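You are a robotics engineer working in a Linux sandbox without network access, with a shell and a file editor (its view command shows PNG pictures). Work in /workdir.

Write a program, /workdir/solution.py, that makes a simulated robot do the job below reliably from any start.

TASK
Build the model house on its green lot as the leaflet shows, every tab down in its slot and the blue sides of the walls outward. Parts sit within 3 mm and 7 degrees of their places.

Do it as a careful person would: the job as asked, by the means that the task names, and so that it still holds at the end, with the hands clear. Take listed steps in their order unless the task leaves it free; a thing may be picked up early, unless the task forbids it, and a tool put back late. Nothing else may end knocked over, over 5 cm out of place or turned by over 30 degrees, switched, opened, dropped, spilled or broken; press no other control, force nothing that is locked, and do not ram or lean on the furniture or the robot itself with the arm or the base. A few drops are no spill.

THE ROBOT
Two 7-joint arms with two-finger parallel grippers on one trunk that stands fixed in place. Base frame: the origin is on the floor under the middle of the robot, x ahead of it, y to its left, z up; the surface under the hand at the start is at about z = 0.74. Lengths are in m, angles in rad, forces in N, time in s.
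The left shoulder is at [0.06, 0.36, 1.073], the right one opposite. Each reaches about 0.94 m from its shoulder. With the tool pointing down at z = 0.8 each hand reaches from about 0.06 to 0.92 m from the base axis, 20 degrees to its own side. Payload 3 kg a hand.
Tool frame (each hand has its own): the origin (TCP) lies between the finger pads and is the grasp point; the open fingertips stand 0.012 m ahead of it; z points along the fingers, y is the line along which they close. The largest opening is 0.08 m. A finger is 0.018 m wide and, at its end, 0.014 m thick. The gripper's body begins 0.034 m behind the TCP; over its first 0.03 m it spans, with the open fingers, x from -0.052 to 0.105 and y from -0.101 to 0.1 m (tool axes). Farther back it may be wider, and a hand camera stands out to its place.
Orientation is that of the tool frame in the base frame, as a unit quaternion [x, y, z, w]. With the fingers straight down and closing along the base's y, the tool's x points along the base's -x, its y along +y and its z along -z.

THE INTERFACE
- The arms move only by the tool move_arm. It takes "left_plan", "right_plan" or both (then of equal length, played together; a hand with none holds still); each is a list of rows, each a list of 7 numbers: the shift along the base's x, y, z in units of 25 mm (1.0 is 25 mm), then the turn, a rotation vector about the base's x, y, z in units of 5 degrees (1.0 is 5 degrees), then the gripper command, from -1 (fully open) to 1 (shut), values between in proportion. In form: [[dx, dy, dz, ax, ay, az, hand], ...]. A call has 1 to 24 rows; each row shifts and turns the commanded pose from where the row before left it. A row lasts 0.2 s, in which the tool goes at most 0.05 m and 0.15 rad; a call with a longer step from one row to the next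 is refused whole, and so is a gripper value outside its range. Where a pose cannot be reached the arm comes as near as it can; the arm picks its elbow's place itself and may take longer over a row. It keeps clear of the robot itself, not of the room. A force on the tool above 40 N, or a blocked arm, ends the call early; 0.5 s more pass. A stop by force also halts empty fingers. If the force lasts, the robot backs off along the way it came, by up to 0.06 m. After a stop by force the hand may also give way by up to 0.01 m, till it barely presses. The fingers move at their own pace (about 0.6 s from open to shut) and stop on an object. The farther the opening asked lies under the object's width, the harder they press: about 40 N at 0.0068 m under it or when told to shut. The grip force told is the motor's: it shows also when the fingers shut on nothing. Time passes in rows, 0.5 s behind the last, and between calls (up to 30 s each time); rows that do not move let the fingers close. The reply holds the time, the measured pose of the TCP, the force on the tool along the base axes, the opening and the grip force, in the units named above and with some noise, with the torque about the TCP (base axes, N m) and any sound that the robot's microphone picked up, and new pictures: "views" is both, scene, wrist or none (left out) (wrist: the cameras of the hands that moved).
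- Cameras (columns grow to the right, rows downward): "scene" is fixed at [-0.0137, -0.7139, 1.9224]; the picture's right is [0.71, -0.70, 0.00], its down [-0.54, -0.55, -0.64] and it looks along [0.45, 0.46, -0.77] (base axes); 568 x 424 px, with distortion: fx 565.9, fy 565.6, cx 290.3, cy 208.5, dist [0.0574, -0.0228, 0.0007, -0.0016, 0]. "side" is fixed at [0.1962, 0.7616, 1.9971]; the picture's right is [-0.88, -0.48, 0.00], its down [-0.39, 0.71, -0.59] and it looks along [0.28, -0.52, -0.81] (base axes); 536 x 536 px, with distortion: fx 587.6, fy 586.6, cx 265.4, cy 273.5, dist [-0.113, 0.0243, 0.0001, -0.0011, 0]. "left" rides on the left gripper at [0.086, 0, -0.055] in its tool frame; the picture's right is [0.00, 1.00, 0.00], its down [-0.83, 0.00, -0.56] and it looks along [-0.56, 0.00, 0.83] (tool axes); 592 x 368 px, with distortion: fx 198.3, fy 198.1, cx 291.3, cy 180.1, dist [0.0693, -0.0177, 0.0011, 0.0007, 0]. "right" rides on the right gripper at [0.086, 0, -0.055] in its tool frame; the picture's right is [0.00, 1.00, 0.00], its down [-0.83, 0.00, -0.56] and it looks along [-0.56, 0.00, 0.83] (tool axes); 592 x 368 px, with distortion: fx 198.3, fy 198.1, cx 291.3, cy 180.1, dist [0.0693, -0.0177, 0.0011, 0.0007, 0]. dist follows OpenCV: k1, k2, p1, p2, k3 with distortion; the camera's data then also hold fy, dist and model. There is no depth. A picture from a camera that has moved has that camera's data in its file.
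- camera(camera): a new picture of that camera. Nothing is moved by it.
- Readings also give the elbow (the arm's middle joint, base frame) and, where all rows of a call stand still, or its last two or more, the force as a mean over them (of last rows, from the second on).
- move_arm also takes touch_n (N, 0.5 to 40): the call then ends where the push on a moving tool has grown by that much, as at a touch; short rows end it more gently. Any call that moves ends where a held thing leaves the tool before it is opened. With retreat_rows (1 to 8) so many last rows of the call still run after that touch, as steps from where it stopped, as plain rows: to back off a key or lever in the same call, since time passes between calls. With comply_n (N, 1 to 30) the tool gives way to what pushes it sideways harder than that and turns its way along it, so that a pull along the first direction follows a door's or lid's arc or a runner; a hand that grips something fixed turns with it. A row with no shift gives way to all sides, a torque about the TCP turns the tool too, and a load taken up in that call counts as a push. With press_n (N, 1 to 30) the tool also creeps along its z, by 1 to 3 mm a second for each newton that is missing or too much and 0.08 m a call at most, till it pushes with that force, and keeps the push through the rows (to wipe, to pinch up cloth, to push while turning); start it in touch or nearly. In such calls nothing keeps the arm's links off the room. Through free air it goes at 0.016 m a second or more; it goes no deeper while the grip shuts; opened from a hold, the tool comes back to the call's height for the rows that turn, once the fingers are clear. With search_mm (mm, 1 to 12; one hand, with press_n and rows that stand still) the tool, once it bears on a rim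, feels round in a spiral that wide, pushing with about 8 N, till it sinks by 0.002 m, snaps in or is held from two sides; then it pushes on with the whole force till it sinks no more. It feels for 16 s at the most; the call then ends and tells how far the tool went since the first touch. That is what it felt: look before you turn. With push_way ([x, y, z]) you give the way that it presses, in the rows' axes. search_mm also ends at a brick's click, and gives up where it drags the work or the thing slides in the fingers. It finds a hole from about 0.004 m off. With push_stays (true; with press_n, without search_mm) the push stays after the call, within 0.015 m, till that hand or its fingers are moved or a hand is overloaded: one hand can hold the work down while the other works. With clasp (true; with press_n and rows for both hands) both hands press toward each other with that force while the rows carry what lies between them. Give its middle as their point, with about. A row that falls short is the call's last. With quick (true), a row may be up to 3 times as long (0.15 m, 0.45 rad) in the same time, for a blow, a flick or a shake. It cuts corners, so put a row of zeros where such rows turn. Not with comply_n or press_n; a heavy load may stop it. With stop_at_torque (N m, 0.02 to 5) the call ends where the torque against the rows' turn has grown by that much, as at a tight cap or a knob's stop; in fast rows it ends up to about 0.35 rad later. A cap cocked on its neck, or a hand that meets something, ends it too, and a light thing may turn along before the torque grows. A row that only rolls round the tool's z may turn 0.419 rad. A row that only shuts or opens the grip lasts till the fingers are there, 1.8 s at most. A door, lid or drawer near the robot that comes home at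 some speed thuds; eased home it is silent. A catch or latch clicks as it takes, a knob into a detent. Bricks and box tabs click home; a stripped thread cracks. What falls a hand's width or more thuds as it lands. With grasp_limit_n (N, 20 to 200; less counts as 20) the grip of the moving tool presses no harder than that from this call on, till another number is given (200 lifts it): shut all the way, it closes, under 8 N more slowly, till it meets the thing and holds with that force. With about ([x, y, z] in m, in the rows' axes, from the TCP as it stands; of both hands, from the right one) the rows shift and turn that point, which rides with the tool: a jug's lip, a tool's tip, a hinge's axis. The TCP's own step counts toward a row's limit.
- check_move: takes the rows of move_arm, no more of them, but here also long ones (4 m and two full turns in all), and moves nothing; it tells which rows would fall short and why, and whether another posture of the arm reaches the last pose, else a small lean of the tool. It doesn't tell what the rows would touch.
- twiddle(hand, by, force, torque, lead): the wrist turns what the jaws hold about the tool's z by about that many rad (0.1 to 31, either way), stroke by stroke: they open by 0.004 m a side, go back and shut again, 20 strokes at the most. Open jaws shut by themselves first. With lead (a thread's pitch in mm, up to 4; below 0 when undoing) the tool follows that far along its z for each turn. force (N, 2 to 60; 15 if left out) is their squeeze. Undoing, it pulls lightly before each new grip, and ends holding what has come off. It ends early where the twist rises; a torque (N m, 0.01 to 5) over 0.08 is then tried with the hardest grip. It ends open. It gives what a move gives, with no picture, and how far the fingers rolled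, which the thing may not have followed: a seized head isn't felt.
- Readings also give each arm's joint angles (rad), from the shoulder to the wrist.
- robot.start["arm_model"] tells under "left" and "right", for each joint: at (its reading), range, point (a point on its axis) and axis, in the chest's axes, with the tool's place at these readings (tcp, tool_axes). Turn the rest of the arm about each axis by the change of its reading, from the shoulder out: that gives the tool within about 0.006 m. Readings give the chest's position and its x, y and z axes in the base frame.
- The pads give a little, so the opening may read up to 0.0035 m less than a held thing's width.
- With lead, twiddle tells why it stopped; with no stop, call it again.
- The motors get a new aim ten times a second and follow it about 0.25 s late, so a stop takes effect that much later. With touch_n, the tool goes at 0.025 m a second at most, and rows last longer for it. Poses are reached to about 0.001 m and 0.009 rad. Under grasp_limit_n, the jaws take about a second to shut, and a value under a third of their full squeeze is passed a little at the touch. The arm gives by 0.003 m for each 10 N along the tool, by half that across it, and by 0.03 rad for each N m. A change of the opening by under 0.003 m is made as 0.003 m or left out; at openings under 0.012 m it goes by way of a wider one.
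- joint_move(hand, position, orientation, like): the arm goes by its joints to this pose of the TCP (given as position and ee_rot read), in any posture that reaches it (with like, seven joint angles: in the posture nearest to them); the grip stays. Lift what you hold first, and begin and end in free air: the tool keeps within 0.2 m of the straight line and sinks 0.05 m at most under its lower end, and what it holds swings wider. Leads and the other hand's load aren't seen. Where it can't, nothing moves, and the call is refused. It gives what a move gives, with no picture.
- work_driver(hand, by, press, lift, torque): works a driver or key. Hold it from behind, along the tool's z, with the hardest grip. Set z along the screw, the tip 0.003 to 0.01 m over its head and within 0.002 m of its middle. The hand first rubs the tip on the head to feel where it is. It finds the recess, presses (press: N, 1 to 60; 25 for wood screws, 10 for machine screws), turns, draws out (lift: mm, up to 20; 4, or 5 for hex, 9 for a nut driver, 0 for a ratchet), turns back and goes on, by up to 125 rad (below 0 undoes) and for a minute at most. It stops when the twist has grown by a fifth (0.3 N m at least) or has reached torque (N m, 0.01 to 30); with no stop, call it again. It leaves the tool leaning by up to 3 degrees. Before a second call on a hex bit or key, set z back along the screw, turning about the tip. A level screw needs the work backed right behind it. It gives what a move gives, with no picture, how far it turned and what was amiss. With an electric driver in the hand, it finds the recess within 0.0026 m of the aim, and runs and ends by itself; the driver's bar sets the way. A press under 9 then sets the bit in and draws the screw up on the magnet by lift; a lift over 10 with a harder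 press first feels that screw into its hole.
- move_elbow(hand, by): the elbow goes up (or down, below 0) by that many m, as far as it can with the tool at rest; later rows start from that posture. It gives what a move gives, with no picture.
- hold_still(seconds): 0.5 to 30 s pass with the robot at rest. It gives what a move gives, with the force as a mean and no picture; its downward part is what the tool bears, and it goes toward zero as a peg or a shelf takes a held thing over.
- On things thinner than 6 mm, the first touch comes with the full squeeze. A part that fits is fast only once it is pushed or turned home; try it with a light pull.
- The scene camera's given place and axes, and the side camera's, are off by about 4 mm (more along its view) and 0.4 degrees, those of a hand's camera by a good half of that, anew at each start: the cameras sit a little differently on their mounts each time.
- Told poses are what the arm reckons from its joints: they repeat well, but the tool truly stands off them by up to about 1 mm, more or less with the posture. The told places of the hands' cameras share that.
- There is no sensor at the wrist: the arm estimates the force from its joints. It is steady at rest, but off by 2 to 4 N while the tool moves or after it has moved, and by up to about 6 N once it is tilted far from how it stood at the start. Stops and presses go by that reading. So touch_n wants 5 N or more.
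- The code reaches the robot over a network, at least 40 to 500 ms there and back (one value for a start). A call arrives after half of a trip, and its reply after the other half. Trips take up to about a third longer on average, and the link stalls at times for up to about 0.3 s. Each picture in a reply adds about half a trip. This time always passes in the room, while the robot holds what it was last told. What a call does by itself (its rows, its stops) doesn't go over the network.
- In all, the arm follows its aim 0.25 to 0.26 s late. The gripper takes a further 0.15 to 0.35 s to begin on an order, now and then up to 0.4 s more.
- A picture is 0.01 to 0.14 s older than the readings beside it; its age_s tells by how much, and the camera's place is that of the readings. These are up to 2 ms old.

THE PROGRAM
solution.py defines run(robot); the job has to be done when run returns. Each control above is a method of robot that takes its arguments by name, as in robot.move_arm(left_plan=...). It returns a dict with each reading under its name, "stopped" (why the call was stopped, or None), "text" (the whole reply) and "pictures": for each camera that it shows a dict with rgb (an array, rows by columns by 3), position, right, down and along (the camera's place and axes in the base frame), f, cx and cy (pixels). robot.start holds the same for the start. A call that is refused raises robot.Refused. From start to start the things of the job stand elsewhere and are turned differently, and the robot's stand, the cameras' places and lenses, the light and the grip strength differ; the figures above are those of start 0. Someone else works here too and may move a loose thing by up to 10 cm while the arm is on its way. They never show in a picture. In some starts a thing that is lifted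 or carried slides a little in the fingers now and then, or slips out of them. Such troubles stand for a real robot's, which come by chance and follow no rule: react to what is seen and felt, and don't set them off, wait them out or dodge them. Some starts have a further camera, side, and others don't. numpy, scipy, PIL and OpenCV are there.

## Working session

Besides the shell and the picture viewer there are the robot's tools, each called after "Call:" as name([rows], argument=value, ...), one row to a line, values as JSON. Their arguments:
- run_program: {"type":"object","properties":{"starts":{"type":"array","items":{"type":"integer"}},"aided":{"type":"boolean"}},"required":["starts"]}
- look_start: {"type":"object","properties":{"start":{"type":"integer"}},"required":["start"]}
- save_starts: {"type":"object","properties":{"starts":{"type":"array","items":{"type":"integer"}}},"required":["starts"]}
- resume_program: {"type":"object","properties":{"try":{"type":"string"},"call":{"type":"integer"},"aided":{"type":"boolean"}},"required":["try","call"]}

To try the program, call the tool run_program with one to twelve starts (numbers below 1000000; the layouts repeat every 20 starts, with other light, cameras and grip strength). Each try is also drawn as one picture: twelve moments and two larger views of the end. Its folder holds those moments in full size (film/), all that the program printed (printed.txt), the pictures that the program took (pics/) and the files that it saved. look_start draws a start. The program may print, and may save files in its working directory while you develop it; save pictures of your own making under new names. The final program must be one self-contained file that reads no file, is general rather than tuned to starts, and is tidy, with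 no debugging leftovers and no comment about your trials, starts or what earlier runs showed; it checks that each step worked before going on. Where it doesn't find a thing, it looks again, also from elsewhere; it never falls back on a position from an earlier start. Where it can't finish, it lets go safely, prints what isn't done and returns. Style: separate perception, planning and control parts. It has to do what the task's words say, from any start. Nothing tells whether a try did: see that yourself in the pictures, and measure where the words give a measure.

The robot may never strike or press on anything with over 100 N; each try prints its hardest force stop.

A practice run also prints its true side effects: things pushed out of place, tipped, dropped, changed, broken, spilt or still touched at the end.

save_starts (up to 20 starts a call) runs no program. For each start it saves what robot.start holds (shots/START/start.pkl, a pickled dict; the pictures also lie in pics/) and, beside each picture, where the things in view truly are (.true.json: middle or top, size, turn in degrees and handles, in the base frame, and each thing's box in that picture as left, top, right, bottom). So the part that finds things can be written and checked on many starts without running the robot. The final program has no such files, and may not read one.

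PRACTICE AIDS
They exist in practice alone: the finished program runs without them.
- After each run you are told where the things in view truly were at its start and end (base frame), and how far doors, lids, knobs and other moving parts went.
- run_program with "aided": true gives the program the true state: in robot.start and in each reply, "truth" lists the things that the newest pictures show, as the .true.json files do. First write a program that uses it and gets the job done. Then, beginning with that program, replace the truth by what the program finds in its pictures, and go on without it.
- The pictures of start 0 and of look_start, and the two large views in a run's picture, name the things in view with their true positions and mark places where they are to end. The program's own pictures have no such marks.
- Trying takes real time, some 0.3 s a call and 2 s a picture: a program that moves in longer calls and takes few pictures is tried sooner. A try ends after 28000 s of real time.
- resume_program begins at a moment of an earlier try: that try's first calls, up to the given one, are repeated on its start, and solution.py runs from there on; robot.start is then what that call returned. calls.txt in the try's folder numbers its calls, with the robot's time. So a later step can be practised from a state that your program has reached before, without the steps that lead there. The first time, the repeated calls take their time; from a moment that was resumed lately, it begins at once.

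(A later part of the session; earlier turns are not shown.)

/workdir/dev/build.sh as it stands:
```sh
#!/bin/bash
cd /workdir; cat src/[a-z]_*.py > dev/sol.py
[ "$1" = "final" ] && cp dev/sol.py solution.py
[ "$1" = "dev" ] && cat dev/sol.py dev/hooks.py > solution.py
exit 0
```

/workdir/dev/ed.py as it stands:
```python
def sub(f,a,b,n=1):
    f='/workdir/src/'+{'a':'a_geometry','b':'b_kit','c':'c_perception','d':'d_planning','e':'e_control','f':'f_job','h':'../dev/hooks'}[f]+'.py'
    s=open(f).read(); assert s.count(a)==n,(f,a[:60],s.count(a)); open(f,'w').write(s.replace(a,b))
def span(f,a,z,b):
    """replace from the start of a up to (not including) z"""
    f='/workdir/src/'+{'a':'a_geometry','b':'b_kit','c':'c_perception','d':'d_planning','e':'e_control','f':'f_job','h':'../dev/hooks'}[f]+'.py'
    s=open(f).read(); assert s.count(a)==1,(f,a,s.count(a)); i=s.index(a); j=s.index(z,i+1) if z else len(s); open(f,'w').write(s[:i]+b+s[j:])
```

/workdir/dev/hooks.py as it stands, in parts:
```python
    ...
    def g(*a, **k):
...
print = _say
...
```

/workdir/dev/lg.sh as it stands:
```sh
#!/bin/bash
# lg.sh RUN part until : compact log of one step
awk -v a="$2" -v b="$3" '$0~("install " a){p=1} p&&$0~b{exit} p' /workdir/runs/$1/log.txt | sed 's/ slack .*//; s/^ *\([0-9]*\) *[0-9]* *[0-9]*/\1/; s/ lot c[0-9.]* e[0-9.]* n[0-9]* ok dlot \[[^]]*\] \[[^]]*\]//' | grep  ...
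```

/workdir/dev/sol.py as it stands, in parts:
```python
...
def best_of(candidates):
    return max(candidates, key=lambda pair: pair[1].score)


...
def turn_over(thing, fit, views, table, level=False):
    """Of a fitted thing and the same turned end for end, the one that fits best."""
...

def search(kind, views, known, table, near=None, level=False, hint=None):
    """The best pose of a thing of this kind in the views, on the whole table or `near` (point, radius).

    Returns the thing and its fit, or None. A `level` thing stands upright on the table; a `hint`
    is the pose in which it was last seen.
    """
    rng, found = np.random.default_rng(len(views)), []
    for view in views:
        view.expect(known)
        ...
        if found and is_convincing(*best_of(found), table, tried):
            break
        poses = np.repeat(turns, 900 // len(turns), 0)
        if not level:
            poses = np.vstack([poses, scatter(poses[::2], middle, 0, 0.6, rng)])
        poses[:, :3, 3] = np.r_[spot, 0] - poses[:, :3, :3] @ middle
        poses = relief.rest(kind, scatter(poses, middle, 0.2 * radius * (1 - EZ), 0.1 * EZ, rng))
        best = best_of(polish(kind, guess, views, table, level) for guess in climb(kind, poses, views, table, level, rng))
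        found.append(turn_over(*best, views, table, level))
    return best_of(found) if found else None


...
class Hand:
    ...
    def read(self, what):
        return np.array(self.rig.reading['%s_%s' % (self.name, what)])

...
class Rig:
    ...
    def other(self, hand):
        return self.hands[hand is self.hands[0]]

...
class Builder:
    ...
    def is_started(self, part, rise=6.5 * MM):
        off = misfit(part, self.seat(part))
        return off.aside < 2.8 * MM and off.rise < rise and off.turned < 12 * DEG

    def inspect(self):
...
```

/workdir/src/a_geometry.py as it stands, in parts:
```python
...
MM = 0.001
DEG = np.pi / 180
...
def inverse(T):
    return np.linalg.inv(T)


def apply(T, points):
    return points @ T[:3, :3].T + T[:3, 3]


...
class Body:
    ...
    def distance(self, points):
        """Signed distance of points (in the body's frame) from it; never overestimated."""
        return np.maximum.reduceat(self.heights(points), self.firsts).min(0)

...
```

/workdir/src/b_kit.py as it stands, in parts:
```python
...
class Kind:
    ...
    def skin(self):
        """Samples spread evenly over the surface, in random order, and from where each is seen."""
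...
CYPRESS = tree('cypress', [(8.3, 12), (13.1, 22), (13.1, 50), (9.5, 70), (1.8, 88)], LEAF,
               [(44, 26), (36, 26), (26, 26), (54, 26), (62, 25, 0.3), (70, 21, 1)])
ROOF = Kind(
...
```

```bash
cd /workdir && for r in 116 117 105; do echo == $r; dev/lg.sh 016_start$r cypress "install sign" | cut -c1-140 | grep -v "post_observer\|absent"; done
```

```text
== 116
404 install cypress
410   search cypress v2 c2.6 e0.82 n3849 ok at [ 652. -540.  753.] z[69. 72. -0.] 
410  pick right tilt8 g[-2.   3.4 26.5] o35
410  pick_up cypress
413   confirm True c2.7 e0.92 n3263 ok [-0.   0.2  0. ] [-0.  -0.  -0.1] 
416   take w24.8 F[ 0.2 -0.3 -0.1]
417  place NONE
417  hand_over right
423   fit_in_hand c2.0 e0.87 n3239 ok in tool [ 1.   0.2 -2.9] [-0.1  1.7  0.3] 
426   take w21.8 F[0.9 4.9 1. ]
431   unwind right 0.08->0.08 [-0.1 -0.8 -0.3  2.6 -0.2  1.2 -0.2]
431  place left tilt22 k5 c1.8
431  insert left
438   fit_in_hand c2.3 e0.69 n3767 ok in tool [-0.1  0.2 -0.1] [-0.2 -0.2  0. ] 
438   fit_with_lot part c2.3 e0.69 n3708 ok seat [-2.6  8.3 21.2] [-0.5 -0.2 -0. ]
443   fit_in_hand c2.3 e0.69 n3703 ok in tool [ 0.1 -0.5 -0. ] [0.4 0.2 0.2] 
443   fit_with_lot part c2.3 e0.63 n3669 ok seat [-0.9  0.9 -0.6] [ 0.3  0.6 -0. ]
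447  fit_with_lot part c1.9 e0.79 n2176 ok seat [ 0.2 -1.1 -1. ] [-0.8 -0.7  0. ]
447 install cypress
451   unwind left 0.08->0.00 [-0.4 -0.7 -0.   2.6  0.   1.2 -0.4]
456   search rack v2 c1.0 e0.69 n611 ok at [576. 348. 747.] z[ -0.  -0. 100.] 
456   search cypress v2 c2.6 e0.83 n3897 ok at [ 550. -182.  754.] z[92. 38.  0.] 
456  pick right tilt16 g[ 1.   3.7 37. ] o35
456  pick_up cypress
459   confirm True c2.7 e0.88 n3731 ok [-0.1 -0.3 -0. ] [-0.   0.1  0. ] 
462   take w24.8 F[-0.2 -0.4 -0.1]
463  place NONE
463  hand_over right
469   fit_in_hand c2.3 e0.86 n4777 ok in tool [-0.   0.2  0.1] [-0.2  0.5  0.2] 
472   take w20.7 F[0.8 4.8 1.5]
477   unwind right 0.08->0.08 [-0.1 -0.8 -0.3  2.6 -0.2  1.2 -0.2]
477  place left tilt23 k8 c1.7
477  insert left
484   fit_in_hand c2.3 e0.73 n3072 ok in tool [0.2 0.3 0.1] [-0.2 -0.  -0. ] 
484   fit_with_lot part c2.3 e0.72 n3063 ok seat [ 5.8  6.9 22.6] [-0.2 -0.4 -0. ]
489   fit_in_hand c2.3 e0.65 n3069 ok in tool [0.5 0.2 0.4] [-0.1  0.2 -0. ] 
489   fit_with_lot part c2.3 e0.66 n3040 ok seat [ 1.2  1.8 -0.2] [ 0.2 -0.1  0. ]
493  fit_with_lot part c2.0 e0.45 n1472 BAD seat [-0.8 -1.7 -0.1] [-0.4  0.7  0. ]
493 SAY setback: the cypress is not seen to be seated
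493 install cypress
502   search cypress v2 c1.3 e0.84 n2639 ok at [841.  41. 800.] z[ -0.  -0. 100.] 
502  fit_with_lot part c1.3 e0.89 n2672 ok seat [-0.3 -0.   0.4] [-0.2  0.1  0. ]
== 117
365 install cypress
372   search cypress v2 c2.7 e0.87 n3517 ok at [ 608. -532.  754.] z[100.   9.   0.] 
372  pick right tilt8 g[ 1.   3.8 26.5] o35
372  pick_up cypress
375   confirm True c2.8 e0.92 n2976 ok [-0.1 -0.   0. ] [-0.   0.   0.1] 
378   take w24.8 F[-2.  -0.6  0.6]
379  place NONE
379  hand_over right
386   fit_in_hand c1.8 e0.86 n2919 ok in tool [-0.1  0.1  0.1] [-0.   0.3  0.1] 
389   take w23.2 F[-3.8  0.  -3.7]
394   unwind right 0.08->0.05 [-0.2 -0.7 -0.2  2.6 -0.1  1.2 -0.3]
394  place left tilt22 k8 c2.3
394  insert left
401   fit_in_hand c2.4 e0.72 n3486 ok in tool [-0.6  0.8 -0.5] [-0.6 -0.1 -0.1] 
401   fit_with_lot part c2.4 e0.68 n3460 ok seat [ 3.7  8.1 21.8] [-0.9 -0.4 -0. ]
406   fit_in_hand c2.4 e0.66 n3450 ok in tool [ 0.7 -0.3  0. ] [0.3 0.7 0.1] 
406   fit_with_lot part c2.4 e0.64 n3449 ok seat [ 0.2  0.7 -0.7] [ 0.6 -0.3 -0. ]
410  fit_with_lot part c2.2 e0.77 n2054 ok seat [-0.6 -0.9 -1.2] [-0.5  0.3 -0. ]
410 install cypress
416   search cypress v2 c2.7 e0.84 n3717 ok at [ 566. -359.  754.] z[91. 42. -0.] 
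416  pick right tilt8 g[ 2.   3.4 36.5] o35
416  pick_up cypress
419   confirm True c2.7 e0.91 n3255 ok [ 0.3 -0.1  0. ] [ 0. -0.  0.] 
422   take w25.0 F[-0.6 -0.2 -0.9]
423  place NONE
423  hand_over right
429   fit_in_hand c2.3 e0.86 n4046 ok in tool [ 0.3  0.1 -0.3] [ 0.  -0.1  0.3] 
432   take w21.5 F[-3.1  0.  -3.4]
436  place left tilt15 k9 c1.5
436  insert left
443   fit_in_hand c2.3 e0.63 n3320 ok in tool [-0.   0.1 -0.1] [-0.   0.1  0.1] 
443   fit_with_lot part c2.3 e0.69 n3313 ok seat [ 7.8  6.2 23.5] [ 0.  -0.1 -0. ]
448   fit_in_hand c2.5 e0.75 n3157 ok in tool [ 0.6 -0.1 -0.3] [0.1 0.7 0.1] 
448   fit_with_lot part c2.5 e0.76 n3180 ok seat [2.8 1.7 0.7] [ 0.8 -0.7 -0. ]
451   fit_in_hand c2.4 e0.75 n3318 ok in tool [0.2 0.1 0. ] [-0.   0.   0.1] 
451   fit_with_lot part c2.4 e0.78 n3293 ok seat [ 2.7  1.1 22. ] [ 0.8 -0.5 -0. ]
454   fit_in_hand c2.3 e0.72 n3348 ok in tool [0.1 0.3 0.3] [-0.1  0.   0. ] 
454   fit_with_lot part c2.3 e0.72 n3328 ok seat [ 5.4  5.7 21.5] [-0.2  0.1 -0. ]
456    feel left TOUCH left [ 1.8  0.1 11.6] [0.1 0.  0. ] F[ 0.8 -1.  -1.8] w21.4
458   fit_in_hand c2.4 e0.67 n3174 ok in tool [-0.  -0.5  0.3] [ 0.3 -0.1  0. ] 
458   fit_with_lot part c2.4 e0.65 n3180 ok seat [1.  1.6 8.3] [ 0.2  0.6 -0. ]
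461   fit_in_hand c2.4 e0.67 n3174 ok in tool [-1.5 -0.1 -0.4] [ 0. -1. -0.] 
461   fit_with_lot part c2.5 e0.70 n3127 ok seat [-1.  -1.2 21.6] [-0.8  1.6  0. ]
464   fit_in_hand c2.3 e0.70 n3211 ok in tool [0.  0.2 0. ] [-0.1 -0.   0.1] 
464   fit_with_lot part c2.3 e0.72 n3193 ok seat [ 5.9  5.2 21.3] [-0.2 -0.3  0. ]
466    feel left TOUCH left [ 0.9 -0.6 11.2] [ 0.1 -0.4 -0. ] F[-0.1 -1.2  0.5] w21.4
468   fit_in_hand c2.4 e0.63 n3071 ok in tool [ 0.3 -0.7  0.5] [0.5 0.1 0. ] 
468   fit_with_lot part c2.4 e0.67 n3069 ok seat [1.1 1.7 7.8] [ 1.   0.2 -0. ]
469 SAY setback: the cypress does not go in as it is held
469 install cypress
469  place left tilt16 k9 c1.4
469  insert left
474   fit_in_hand c2.3 e0.62 n3154 ok in tool [-2.1  0.1 -0.8] [-0.  -1.5  0. ] 
474   fit_with_lot part c2.4 e0.65 n3072 ok seat [ 3.8  3.4 22.3] [-2.   1.6  0. ]
477   fit_in_hand c2.4 e0.74 n3094 ok in tool [0.3 0.4 0.1] [-0.3  0.1 -0. ] 
477   fit_with_lot part c2.3 e0.70 n3082 ok seat [ 5.9  5.6 22. ] [-0.1 -0.   0. ]
479    feel left TOUCH left [ 1.6  0.1 11. ] [-0.3 -0.3 -0. ] F[ 0.  -3.   0.5] w21.4
481   fit_in_hand c2.4 e0.65 n2943 ok in tool [-0.6 -0.4 -0.1] [ 0.3 -0.3  0.1] 
481   fit_with_lot part c2.4 e0.63 n2928 ok seat [0.7 0.8 7.8] [0.1 0.  0. ]
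484   fit_in_hand c2.4 e0.64 n2903 ok in tool [-0.6  0.3  0. ] [-0.2 -0.6 -0.1] 
484   fit_with_lot part c2.4 e0.62 n2882 ok seat [ 0.7 -0.  21.4] [-0.7  0.4  0. ]
487   fit_in_hand c2.3 e0.69 n2999 ok in tool [-0.3 -0.4 -0.1] [ 0.3 -0.2  0. ] 
487   fit_with_lot part c2.3 e0.68 n3007 ok seat [ 5.8  7.  22. ] [ 0.1  0.4 -0. ]
489    feel left TOUCH left [ 1.4  0.1 10.6] [-0.4 -0.5 -0. ] F[-0.5 -1.2  0.8] w21.4
491   fit_in_hand c2.4 e0.69 n2835 ok in tool [-0.3 -0.1  0.1] [ 0.1 -0.4  0.1] 
491   fit_with_lot part c2.4 e0.68 n2833 ok seat [1.1 1.1 7.5] [-0. -0.  0.]
494   fit_in_hand c2.3 e0.61 n2937 ok in tool [ 1.4 -0.1  0.5] [0.1 0.9 0.1] 
494   fit_with_lot part c2.3 e0.64 n2914 ok seat [ 0.9  0.9 21.1] [ 0.9 -0.6 -0. ]
497   fit_in_hand c2.3 e0.65 n2852 ok in tool [-2.1  0.3 -1. ] [-0.2 -1.5 -0. ] 
497   fit_with_lot part c2.3 e0.62 n2872 ok seat [ 5.9  5.4 21.6] [-1.5  1.   0. ]
502   fit_in_hand c2.4 e0.66 n2797 ok in tool [0.9 0.2 0.4] [-0.2  0.6 -0.1] 
502   fit_with_lot part c2.4 e0.64 n2795 ok seat [1.3 1.  0.1] [ 0.6 -0.8 -0. ]
506  fit_with_lot part c2.1 e0.79 n1442 ok seat [-1.5 -0.9  1.1] [-0.2  1.8 -0. ]
== 105
412 install cypress
420   search cypress v2 c2.5 e0.80 n3577 ok at [ 599. -284.  753.] z[-21. -98.  -0.] 
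420  pick NONE
420  pick NONE
420  shove right [-36.   0.   0.] tips 764
423  confirm True c2.8 e0.79 n3920 ok [ 0.1 -0.2  0.1] [-0.   0.   0.2] 
425  feel right TOUCH left [8.5 1.2 2.6] [ 0.2 -0.1 -0.1] F[1.1 0.9 4.6] w0.0
426 SAY setback: there was no room to take the cypress
426 install cypress
431   search cypress v2 c2.6 e0.79 n3549 ok at [ 585. -285.  753.] z[-20. -98.   0.] 
431  pick right tilt10 g[ 4.   6.9 45. ] o35
431  pick_up cypress
434   confirm True c2.7 e0.75 n3386 ok [-0.4 -0.3  0.1] [-0. -0. -0.] 
437   take w24.6 F[ 0.1 -1.4  2.1]
438  place NONE
438  hand_over right
444   fit_in_hand c2.6 e0.84 n4163 ok in tool [-0.5  0.2 -0.7] [ 0.1 -0.   0.4] 
447 SAY setback: the fingers did not close on the cypress
449 install cypress
449  place NONE
449  hand_over right
455   fit_in_hand c2.4 e0.83 n4570 ok in tool [-0.2 -0.1 -0.5] [ 0.   0.  -0.2] 
458   take w19.6 F[0.9 0.6 0. ]
461  place left tilt23 k4 c1.0
461  insert left
468   fit_in_hand c2.3 e0.72 n3453 ok in tool [ 0.6 -0.2 -0.4] [0.1 0.5 0. ] 
468   fit_with_lot part c2.3 e0.67 n3370 ok seat [-5.5  5.8 21.7] [-0.3 -1.   0. ]
474   fit_in_hand c2.2 e0.68 n3302 ok in tool [4.3 0.1 2.8] [-0.1  1.1 -0. ] 
474   fit_with_lot part c2.2 e0.58 n3116 ok seat [0.7 1.3 0.5] [-0.9 -0.9  0. ]
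478  fit_with_lot part c2.2 e0.63 n2051 ok seat [ 0.7 -1.5 -1.2] [-0.5 -1.   0. ]
478 install cypress
485   search cypress v2 c2.5 e0.79 n3712 ok at [ 586. -431.  754.] z[-93. -34. -14.] 
485  pick right tilt7 g[ 2.7  2.7 35. ] o35
485  pick_up cypress
488   confirm True c2.7 e0.78 n3818 ok [0.1 0.2 0.1] [ 0. -0. -0.] 
491   take w24.6 F[0.1 1.1 1.9]
492  place NONE
492  hand_over right
498   fit_in_hand c2.3 e0.92 n6924 ok in tool [-0.1  0.1 -0.2] [ 0.  -0.2 -0.1] 
501   take w22.9 F[-2.2 -0.5  1.5]
505  place left tilt15 k23 c1.5
505  insert left
511   fit_in_hand c2.6 e0.65 n4606 ok in tool [ 0.4 -0.4 -1.3] [0.3 0.4 0.1] 
511   fit_with_lot part c2.5 e0.69 n4622 ok seat [-8.5 -1.5 24.6] [-0.3  0.4 -0. ]
516   fit_in_hand c2.5 e0.74 n4571 ok in tool [ 1.   0.1 -0.1] [0.  0.8 0. ] 
516   fit_with_lot part c2.5 e0.78 n4576 ok seat [-0.8 -0.2  0. ] [-0.3  0.9 -0. ]
520  fit_with_lot part c2.2 e0.63 n2159 ok seat [ 0.1 -0.1 -0.5] [-0.  0. -0.]
```

```bash
cd /workdir/dev && python - <<'E'
from ed import *
sub('b','(62, 25, 0.3), (70, 21, 1)]','(62, 25, 0.3)]')
E
./build.sh; (python scan.py 0 30 "[11,12]" > /tmp/a.txt 2>&1 & python scan.py 30 64 "[11,12]" > /tmp/b.txt 2>&1; wait; cat /tmp/a.txt /tmp/b.txt)
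```

```text
0 [0.57 0.07] 12 cyp:H2[z58 y1 t15] cyp:H2[z58 y1 t15] 7s
1 [0.68 0.  ] -81 cyp:H1[z58 y0 t0] cyp:2[z44 y8 t45] 6s
2 [0.67 0.11] 162 cyp:H1[z70 y1 t8] cyp:H2[z62 y0 t8] 6s
3 [0.56 0.05] 152 cyp:H0[z70 y0 t0] cyp:H2[z58 y1 t8] 6s
4 [0.62 0.04] -176 cyp:H1[z66 y1 t8] cyp:H1[z62 y0 t0] 5s
5 [0.68 0.02] 169 cyp:NONE(shove) cyp:H2[z62 y0 t15] 8s
6 [ 0.69 -0.1 ] -90 cyp:3[z49 y9 t60] cyp:H0[z70 y0 t0] 5s
7 [0.62 0.12] -177 cyp:H1[z58 y0 t0] cyp:H1[z66 y1 t15] 5s
8 [ 0.69 -0.04] -93 cyp:H0[z58 y1 t8] cyp:3[z41 y9 t60] 4s
9 [ 0.66 -0.01] 176 cyp:H2[z66 y2 t23] cyp:H2[z62 y0 t15] 5s
10 [ 0.6  -0.03] 1 cyp:H1[z58 y1 t8] cyp:H3[z58 y1 t15] 6s
11 [0.7  0.08] 10 cyp:4[z41 y9 t60] cyp:H2[z58 y1 t8] 5s
12 [0.71 0.  ] -87 cyp:H0[z58 y1 t8] cyp:H2[z58 y2 t23] 9s
13 [0.57 0.06] 178 cyp:H1[z58 y0 t0] cyp:H2[z58 y1 t8] 6s
14 [0.7  0.05] -97 cyp:H0[z58 y1 t8] cyp:3[z41 y9 t60] 4s
15 [ 0.59 -0.04] -16 cyp:NONE(shove) cyp:H0[z73 y1 t8] 10s
16 [0.71 0.06] -179 cyp:H3[z66 y2 t22] cyp:NONE(noplaceshove) 24s
17 [0.68 0.01] 174 cyp:H2[z66 y2 t23] cyp:H1[z70 y2 t15] 5s
18 [ 0.65 -0.  ] -89 cyp:H0[z62 y0 t0] cyp:3[z41 y9 t60] 5s
19 [ 0.62 -0.08] -166 cyp:H2[z66 y2 t22] cyp:NONE(shove) 8s
20 [0.66 0.04] 171 cyp:H1[z66 y1 t15] cyp:H1[z66 y1 t15] 4s
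21 [ 0.72 -0.01] 164 cyp:H2[z58 y1 t8] cyp:H2[z66 y1 t15] 4s
22 [ 0.62 -0.09] -84 cyp:H0[z62 y0 t0] cyp:H0[z73 y1 t8] 6s
23 [ 0.66 -0.04] -4 cyp:3[z41 y9 t60] cyp:H0[z73 y1 t8] 5s
24 [ 0.71 -0.03] -81 cyp:H1[z58 y0 t0] cyp:H1[z62 y0 t8] 6s
25 [ 0.6  -0.06] -5 cyp:4[z41 y9 t60] cyp:H2[z58 y1 t8] 4s
26 [0.62 0.01] 174 cyp:H1[z66 y1 t15] cyp:H0[z73 y1 t8] 5s
27 [ 0.62 -0.08] 162 cyp:2[z70 y8 t45] cyp:HH1[z66 y1 t8] 7s
28 [0.64 0.1 ] 18 cyp:4[z40 y7 t60] cyp:H2[z58 y1 t15] 4s
29 [0.66 0.01] -9 cyp:3[z41 y9 t60] cyp:H2[z58 y1 t8] 4s
30 [0.69 0.01] -165 cyp:H1[z72 y4 t23] cyp:H2[z66 y1 t15] 6s
31 [ 0.65 -0.01] -108 cyp:3[z31 y9 t60] cyp:3[z41 y9 t60] 2s
32 [ 0.67 -0.02] -7 cyp:H1[z58 y1 t8] cyp:4[z40 y7 t60] 4s
33 [0.61 0.12] 172 cyp:H0[z66 y0 t0] cyp:H2[z58 y1 t8] 6s
34 [0.64 0.05] 5 cyp:4[z41 y9 t60] cyp:H2[z58 y1 t8] 4s
35 [0.66 0.11] -72 cyp:H0[z66 y0 t0] cyp:H2[z58 y1 t8] 7s
36 [0.66 0.02] -165 cyp:H2[z66 y2 t22] cyp:H2[z62 y0 t15] 4s
37 [0.61 0.09] 8 cyp:4[z49 y9 t60] cyp:H1[z66 y1 t8] 4s
38 [0.63 0.06] -175 cyp:H1[z66 y1 t8] cyp:H2[z58 y1 t8] 5s
39 [0.7  0.08] -180 cyp:H2[z66 y2 t23] cyp:H1[z66 y1 t15] 5s
40 [0.72 0.  ] 174 cyp:H1[z66 y1 t15] cyp:NONE(noplace) 14s
41 [ 0.69 -0.04] -4 cyp:H0[z62 y0 t0] cyp:H2[z58 y1 t8] 7s
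42 [ 0.7 -0. ] 169 cyp:NONE(shove) cyp:HH2[z62 y0 t15] 14s
43 [0.66 0.02] -15 cyp:H3[z71 y5 t30] cyp:4[z49 y9 t60] 5s
44 [0.61 0.06] -178 cyp:H1[z62 y0 t8] cyp:H1[z70 y2 t15] 7s
45 [0.7  0.08] -176 cyp:H1[z72 y4 t23] cyp:H1[z70 y2 t15] 5s
46 [ 0.61 -0.02] -7 cyp:H1[z58 y1 t8] cyp:4[z58 y7 t60] 5s
47 [0.69 0.  ] 164 cyp:H1[z58 y1 t8] cyp:HH2[z62 y0 t15] 13s
48 [ 0.63 -0.08] 163 cyp:H2[z69 y3 t23] cyp:H0[z70 y1 t8] 6s
49 [0.61 0.1 ] -175 cyp:H1[z58 y0 t0] cyp:H2[z58 y1 t8] 5s
50 [0.63 0.13] 176 cyp:H0[z62 y0 t0] cyp:H2[z58 y1 t8] 5s
51 [0.66 0.11] -168 cyp:H1[z70 y1 t8] cyp:H1[z62 y0 t8] 5s
52 [0.67 0.05] 12 cyp:H1[z58 y2 t22] cyp:H0[z73 y1 t8] 6s
53 [0.7  0.01] 106 cyp:H1[z70 y0 t0] cyp:2[z61 y9 t52] 3s
54 [ 0.72 -0.06] 97 cyp:2[z51 y9 t52] cyp:HH3[z31 y9 t60] 15s
55 [0.69 0.06] -162 cyp:H2[z66 y2 t23] cyp:H2[z62 y0 t15] 4s
56 [0.6  0.13] -171 cyp:H0[z58 y1 t8] cyp:H1[z70 y2 t15] 5s
57 [0.63 0.02] 0 cyp:4[z59 y9 t60] cyp:4[z67 y9 t60] 2s
58 [0.6  0.05] 164 cyp:1[z71 y7 t38] cyp:H2[z58 y1 t8] 3s
59 [ 0.62 -0.11] 19 cyp:4[z31 y9 t60] cyp:H3[z58 y1 t8] 6s
60 [0.65 0.07] -162 cyp:H1[z62 y0 t8] cyp:H2[z58 y1 t8] 5s
61 [0.69 0.05] 4 cyp:3[z41 y9 t60] cyp:H0[z73 y1 t8] 4s
62 [ 0.68 -0.09] 167 cyp:HH1[z58 y1 t8] cyp:H1[z62 y0 t8] 12s
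63 [ 0.72 -0.06] -180 cyp:HH2[z66 y2 t22] cyp:H2[z62 y0 t15] 9s
```

```bash
cd /workdir/dev && python - <<'E'
from ed import *
sub('b','(62, 25, 0.3)]','(62, 24, 0.3), (65, 23, 2)]')
sub('f','''        return off.aside < 2.8 * MM and off.rise < rise and off.turned < 12 * DEG
''','''        return off.aside < (4.5 if off.rise < 2.5 * MM else 2.8) * MM and off.rise < rise and off.turned < 12 * DEG
''')
sub('c','''def search(kind, views, known, table, near=None, level=False, hint=None):''','''def is_buried(thing, known):
    """Whether much of a thing would lie inside other things."""
    points = apply(thing.pose, thing.kind.skin.point[:200].astype(float))
    return any((other.kind.body.distance(apply(inverse(other.pose), points)) < -2 * MM).mean() > 0.4 for other in known)


def search(kind, views, known, table, near=None, level=False, hint=None):''')
sub('c','''        found.append(turn_over(*best, views, table, level))
    return best_of(found) if found else None
''','''        best = turn_over(*best, views, table, level)
        found += [] if is_buried(best[0], known) else [best]
    return best_of(found) if found else None
''')
E
./build.sh; grep -n "def distance" -A14 ../src/a_geometry.py; (python scan.py 16 17 "[11,12]"; python scan.py 40 41 "[11,12]"; python scan.py 19 20 "[11,12]") & (python scan.py 2 6 "[11,12]"; python scan.py 13 16 "[11,12]"); wait
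```

```text
84:def distance_between(A, B):
85-    return np.linalg.norm(A[:3, 3] - B[:3, 3])
86-
87-
88-def heading(T):
89-    return np.arctan2(T[1, 0], T[0, 0])
90-
91-
92-def flat_pose(x, y, z, yaw):
93-    return shift(x, y, z) @ turn(EZ, yaw)
94-
95-
96-def nudge(T, step):
97-    """The pose shifted by step[:3] and turned about its own origin by step[3:]."""
98-    return pose(turn(step[3:])[:3, :3] @ T[:3, :3], T[:3, 3] + step[:3])
--
169:    def distance(self, points):
170-        """Signed distance of points (in the body's frame) from it; never overestimated."""
171-        return np.maximum.reduceat(self.heights(points), self.firsts).min(0)
172-
173-    def nearest(self, points, within):
174-        near = ((points > self.low - within) & (points < self.high + within)).all(1)
175-        return min(within, self.distance(points[near]).min()) if near.any() else within
176-
177-    def hides(self, points, eye, slack=0.25 * MM):
178-        """Which points the body hides from the eye (both in the body's frame)."""
179-        start = self.heights(points) + slack
180-        fall = start - (self.heights(eye[None]) + slack)
181-        crossing = start / np.where(np.abs(fall) < 1e-9, 1e-9, fall)
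182-        enter = np.maximum.reduceat(np.where(fall > -1e-9, crossing, 0), self.firsts)
183-        leave = np.minimum.reduceat(np.where(fall > -1e-9, 1, crossing), self.firsts)
2 [0.67 0.11] 162 cyp:H1[z70 y1 t8] cyp:H1[z66 y1 t8] 8s
3 [0.56 0.05] 152 cyp:H0[z70 y0 t0] cyp:H2[z58 y1 t8] 8s
4 [0.62 0.04] -176 cyp:H1[z66 y1 t8] cyp:H1[z66 y1 t8] 8s
16 [0.71 0.06] -179 cyp:H3[z66 y2 t22] cyp:NONE(noplaceshove) 30s
5 [0.68 0.02] 169 cyp:HH2[z58 y1 t8] cyp:H2[z66 y1 t15] 8s
13 [0.57 0.06] 178 cyp:H1[z58 y0 t0] cyp:H1[z66 y1 t8] 6s
14 [0.7  0.05] -97 cyp:H0[z58 y1 t8] cyp:3[z41 y9 t60] 3s
40 [0.72 0.  ] 174 cyp:H1[z66 y1 t15] cyp:NONE(noplace) 16s
15 [ 0.59 -0.04] -16 cyp:NONE(shove) cyp:H0[z73 y1 t8] 10s
19 [ 0.62 -0.08] -166 cyp:H2[z66 y2 t22] cyp:HH2[z58 y1 t8] 8s
```

```bash
cd /workdir && dev/lg.sh 016_start104 gable "install porch" | cut -c1-140 | grep -v "post_observer\|absent\|fit_with_lot.* ok seat" | head -70; dev/lg.sh 016_start105 sign "install fence" | cut -c1-140 | grep -v "post_observer\|absent"
```

```text
174 install gable
181   search gable v2 c2.8 e0.83 n7048 ok at [522. 436. 793.] z[ -0.   0. 100.] 
181  pick left tilt7 g[ 0.  0. 75.] o15
181  pick_up gable
184   confirm True c2.9 e0.87 n1344 ok [-0.1  0.   0. ] [-0.   0.  -0.1] 
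187   take w5.7 F[2.5 1.3 0.2]
188  place left tilt7 k0 c0.1
188  insert left
189   STOPPED stopped in row 7 (left hand): the held thing left the tool; the commanded pose is now the measured one
189 SAY setback: the gable slipped out of the fingers
196   search gable v2 c1.6 e0.41 n5857 BAD at [497. 436. 782.] z[-44.  72. -54.] 
196   search gable v2 c1.9 e0.71 n5164 ok at [495. 422. 760.] z[-53.  85.  -1.] 
198   search gable v3 c2.0 e0.74 n12808 ok at [495. 422. 760.] z[-53.  85.   0.] 
198 install gable
205   search gable v2 c2.2 e0.76 n15850 ok at [495. 421. 760.] z[-53.  85.   1.] 
205  pick left tilt0 g[-50.  -10.8  31. ] o71
205  pick_up gable
209   confirm True c2.2 e0.83 n25932 ok [-0.2 -0.1  0.2] [-0.1  0.2 -0.1] 
212   take w57.2 F[ 1.6 -0.2  1.3]
213  place NONE
213  hand_over left
220   fit_in_hand c0.7 e0.21 n26348 BAD in tool [0. 0. 0.] [0. 0. 0.] 
223 SAY setback: the fingers did not close on the gable
225 install gable
225  place NONE
225  hand_over left
226   STOPPED stopped in row 17 (left hand): the held thing left the tool; the commanded pose is now the measured one
226 SAY setback: the gable slipped out of the fingers
234   search gable v2 c1.8 e0.65 n4951 ok at [546. 220. 755.] z[-80. -60.  -8.] 
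239   search gable v3 c1.9 e0.62 n12921 ok at [547. 220. 754.] z[-80. -60.  -9.] 
239 install gable
244   search gable v2 c1.8 e0.57 n14500 BAD at [547. 220. 755.] z[-80. -60. -11.] 
246   search gable v3 c1.8 e0.60 n22859 ok at [546. 220. 754.] z[-80. -59.  -9.] 
246  pick right tilt11 g[ 50.  -10.8  31. ] o71
246  pick_up gable
249   unwind left 0.08->0.03 [-0.3 -0.7 -0.1  2.6 -0.1  1.2 -0.4]
252   confirm True c2.2 e0.85 n28112 ok [1.4 0.7 0.2] [-0.  -0.   0.2] 
255   take w60.1 F[ 0.8 -0.1 -0.4]
256  place NONE
256  hand_over right
262   fit_in_hand c1.5 e0.38 n58069 BAD in tool [-0.5 -0.1  1. ] [-0.1  0.4 -0.1] 
265   take w5.2 F[ 1.1  0.1 -0.3]
268  place left tilt0 k0 c0.1
268  insert left
273   fit_in_hand c2.1 e0.71 n2712 ok in tool [ 0.5 -0.3  0. ] [ 0.1  0.2 -0.1] 
274    feel left TOUCH left [15.   0.8 13.7] [-0.2 -0.1  0. ] F[1.9 0.5 0.8] w4.9
276   fit_in_hand c2.2 e0.71 n2686 ok in tool [ 0.1 -0.5  0.2] [ 0.2  0.1 -0.2] 
279   fit_in_hand c2.2 e0.76 n2671 ok in tool [0.2 0.4 0.7] [-0.1  0.3  0. ] 
280    feel left TOUCH left [13.9  1.2 11.4] [ 0.   0.1 -0.1] F[1.3 1.4 0.4] w4.9
282   fit_in_hand c2.2 e0.79 n2648 ok in tool [-0.7  0.   0.7] [ 0.  -0.2 -0.1] 
285   fit_in_hand c2.3 e0.79 n2627 ok in tool [ 0.8 -0.1  0.2] [ 0.   0.5 -0.2] 
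286    feel left TOUCH left [14.3  1.   9.7] [ 0.2 -0.1  0. ] F[1.9 1.5 1.8] w4.9
288   fit_in_hand c2.3 e0.80 n2606 ok in tool [-0.6  0.1  0.7] [-0.  -0.1 -0.1] 
289 SAY setback: the gable does not go in as it is held
289 install gable
289  place left tilt1 k0 c0.1
289  insert left
294   fit_in_hand c2.1 e0.60 n4204 ok in tool [-0.1  0.2  0.3] [-0.1  0.1  0.1] 
295    feel left TOUCH left [ 1.1 -0.3  6.9] [-0.5 -0.4 -0.2] F[3.  1.4 1.5] w4.9
297   fit_in_hand c1.9 e0.47 n3671 BAD in tool [-0.9  0.2  0.5] [-0.1 -0.3  0.1] 
297   fit_with_lot part c1.3 e0.47 n3572 BAD seat [-2.5 -1.9 15.1] [-0.5  0.4 -0.3]
300   fit_in_hand c1.9 e0.45 n3811 BAD in tool [-0.7  0.3  0.3] [-0.1  0.1  0.1] 
300   fit_with_lot part c1.2 e0.46 n3803 BAD seat [-2.7 -1.2 20.5] [-0.4  0.7 -0.4]
303   fit_in_hand c2.1 e0.58 n4110 ok in tool [-0.   0.2  0.6] [-0.2  6.9  0. ] 
306   fit_in_hand c2.0 e0.65 n4106 ok in tool [-1.5  0.3  0.1] [-0.1 -0.8  0.1] 
308    feel left TOUCH left [ 1.5  0.4 11.6] [-0.3 -0.1  0.1] F[2.3 0.3 1.4] w4.9
309     STOPPED stopped in row 2 (left hand): it sank and bears again, or is held from two sides; the commanded pose is now the measured one
309    grope [ 3.9 -0.4 -8.4] [0.7 1.3 0.2] F[ 0.4 -0.9  0.2] stopped in row 2 (left hand): it sank and bears again, or is held from two sid
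311   fit_in_hand c2.0 e0.62 n2898 ok in tool [-0.2 -0.4 -1.1] [ 0.1 -0.  -0.2] 
314   fit_in_hand c1.9 e0.65 n3836 ok in tool [-0.2 -0.1 -0.3] [ 0.1  0.1 -0.1] 
520 install sign
524   unwind left 0.08->0.07 [-0.1 -0.7 -0.3  2.6 -0.2  1.2 -0.3]
529   search sign v2 c2.2 e0.72 n2388 ok at [ 663. -500.  768.] z[  1.   1. 100.] 
529  pick NONE
529  pick right tilt15 g[ 3.8  0.  28. ] o53
529  pick_up sign
533   confirm True c2.1 e0.81 n2154 ok [-0.2 -0.1  0. ] [ 0.1  0.  -0.2] 
536   take w35.4 F[-0.2  0.   2.1]
537  place NONE
537  put_down sign
537   place right tilt15 k0 c3.1
541 SAY setback: the sign has to be taken anew
541 install sign
547   search sign v2 c2.3 e0.71 n2613 ok at [ 423. -190.  768.] z[  1.   1. 100.] 
547  pick left tilt8 g[ 3.8  0.  28. ] o53
547  pick_up sign
552   confirm True c2.4 e0.73 n3158 ok [-0.7 -1.2  0.2] [ 0.1 -0.1  0.1] 
555   take w35.4 F[ 0.6  0.2 -0.8]
556  place left tilt7 k0 c1.0
556  insert left
561   fit_in_hand c2.2 e0.74 n6211 ok in tool [-1.5  0.1  3.9] [-0.1 -6.2  0.1] 
561   fit_with_lot part c2.2 e0.74 n6179 ok seat [-0.9  1.9 18. ] [ 5.6  0.2 -0.1]
561 SAY setback: the sign or the lot has shifted
561 install sign
561  place left tilt9 k1 c2.4
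561  insert left
566   fit_in_hand c2.3 e0.77 n6251 ok in tool [ 0.   0.3 -0.8] [-0.2  0.1  0. ] 
566   fit_with_lot part c2.3 e0.77 n6269 ok seat [ 0.2 -3.6 25.7] [6.9 0.4 0.1]
571   fit_in_hand c2.1 e0.74 n6139 ok in tool [ 0.5 -0.   0.6] [-0.   0.3  0. ] 
571   fit_with_lot part c2.1 e0.75 n6120 ok seat [-0.4 -1.6  5.8] [ 6.2 -0.2  0.1]
575  fit_with_lot part c1.9 e0.76 n3132 ok seat [-0.1 -0.3 -1.1] [ 0.4  0.7 -0.1]
```

```bash
cd /workdir && python - <<'E'
import glob,re
for f in sorted(glob.glob('runs/01[0-6]*/log.txt')):
    L=open(f).read().split('\n'); g=None
    for i,l in enumerate(L):
        if re.search(r' pick (left|right)',l): g=l.split(' pick ')[1]
        if re.search('pick_up (gable|.* wall|fence)',l):
            out=[]
            for m in L[i+1:]:
                if ' install ' in m or 'pick_up' in m or ' mend' in m: break
                if ' take w' in m: out.append(re.search(r'w[\d.]+',m).group())
                if 'hand_over' in m: out.append('HO')
                if 'put_down' in m: out.append('PD')
                if 'fit_in_hand' in m and len([o for o in out if o[0]=='e'])<1: out.append(re.search(r'(e[\d.]+) .* in tool (\[.*?\] \[.*?\])',m).expand(r'\1 \2'))
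                if 'SAY' in m: out.append(m.split('setback:')[-1])
            if float(g.split(' o')[-1])>26: print(f[5:-8].replace('_start','/'),l.split('pick_up')[1],g,*out)
E
```

```text
Traceback (most recent call last):
  File "<stdin>", line 13, in <module>
AttributeError: 'NoneType' object has no attribute 'expand'
```

```bash
cd /workdir/dev && timeout 500 python see.py 016_start104 1.0 590 368 held 220 262 && echo ok
```

```text
setback: the gable slipped out of the fingers
setback: the fingers did not close on the gable
setback: the gable slipped out of the fingers
setback: the gable does not go in as it is held
setback: the chimney slipped out of the fingers
setback: the fence is not seen to be seated
the house is built
calls 717 sim 1781 cpu 145
ok
```

```bash
cd /workdir && cat > dev/grips.py <<'E'
import glob,re,sys
for f in sorted(glob.glob('/workdir/runs/%s*/log.txt'%sys.argv[1])):
    L=open(f).read().split('\n'); g=None
    for i,l in enumerate(L):
        if re.search(r' pick (left|right)',l): g=l.split(' pick ')[1]
        if re.search('pick_up (%s)'%sys.argv[2],l):
            out=[]
            for m in L[i+1:]:
                if ' install ' in m or 'pick_up' in m or ' mend' in m: break
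                if ' take w' in m: out.append(re.search(r'w[\d.]+',m).group())
                if 'hand_over' in m: out.append('HO')
                if 'put_down' in m: out.append('PD')
                q=re.search(r'(e[\d.]+) .* in tool (\[.*?\] \[.*?\])',m)
                if q and len([o for o in out if o[0]=='e'])<1: out.append(q.expand(r'\1 \2'))
                if 'SAY' in m: out.append(m.split('setback:')[-1])
            if float(g.split(' o')[-1].split()[0])>float(sys.argv[3]): print(f[14:-8].replace('_start','/'),l.split('pick_up')[1],g,*out)
E
python dev/grips.py '01[0-6]' 'gable|.* wall|fence' 26
```

```text
011/3  door wall left tilt0 g[72.  10.8 23.5] o72 w61.8 HO w5.5
016/100  cross wall left tilt1 g[-19.   10.8  22. ] o69 w58.7 HO e0.84 [-0.2 -0.   0.1] [ 0.2 -0.4 -0.2] w5.3
016/103  gable left tilt0 g[50.  10.8 31. ] o71 w58.3 HO e0.55 [0. 0. 0.] [0. 0. 0.] w5.4
016/104  gable left tilt0 g[-50.  -10.8  31. ] o71 w57.2 HO e0.21 [0. 0. 0.] [0. 0. 0.]  the fingers did not close on the gable
016/104  gable right tilt11 g[ 50.  -10.8  31. ] o71 w60.1 HO e0.38 [-0.5 -0.1  1. ] [-0.1  0.4 -0.1] w5.2  the gable does not go in as it is held
```

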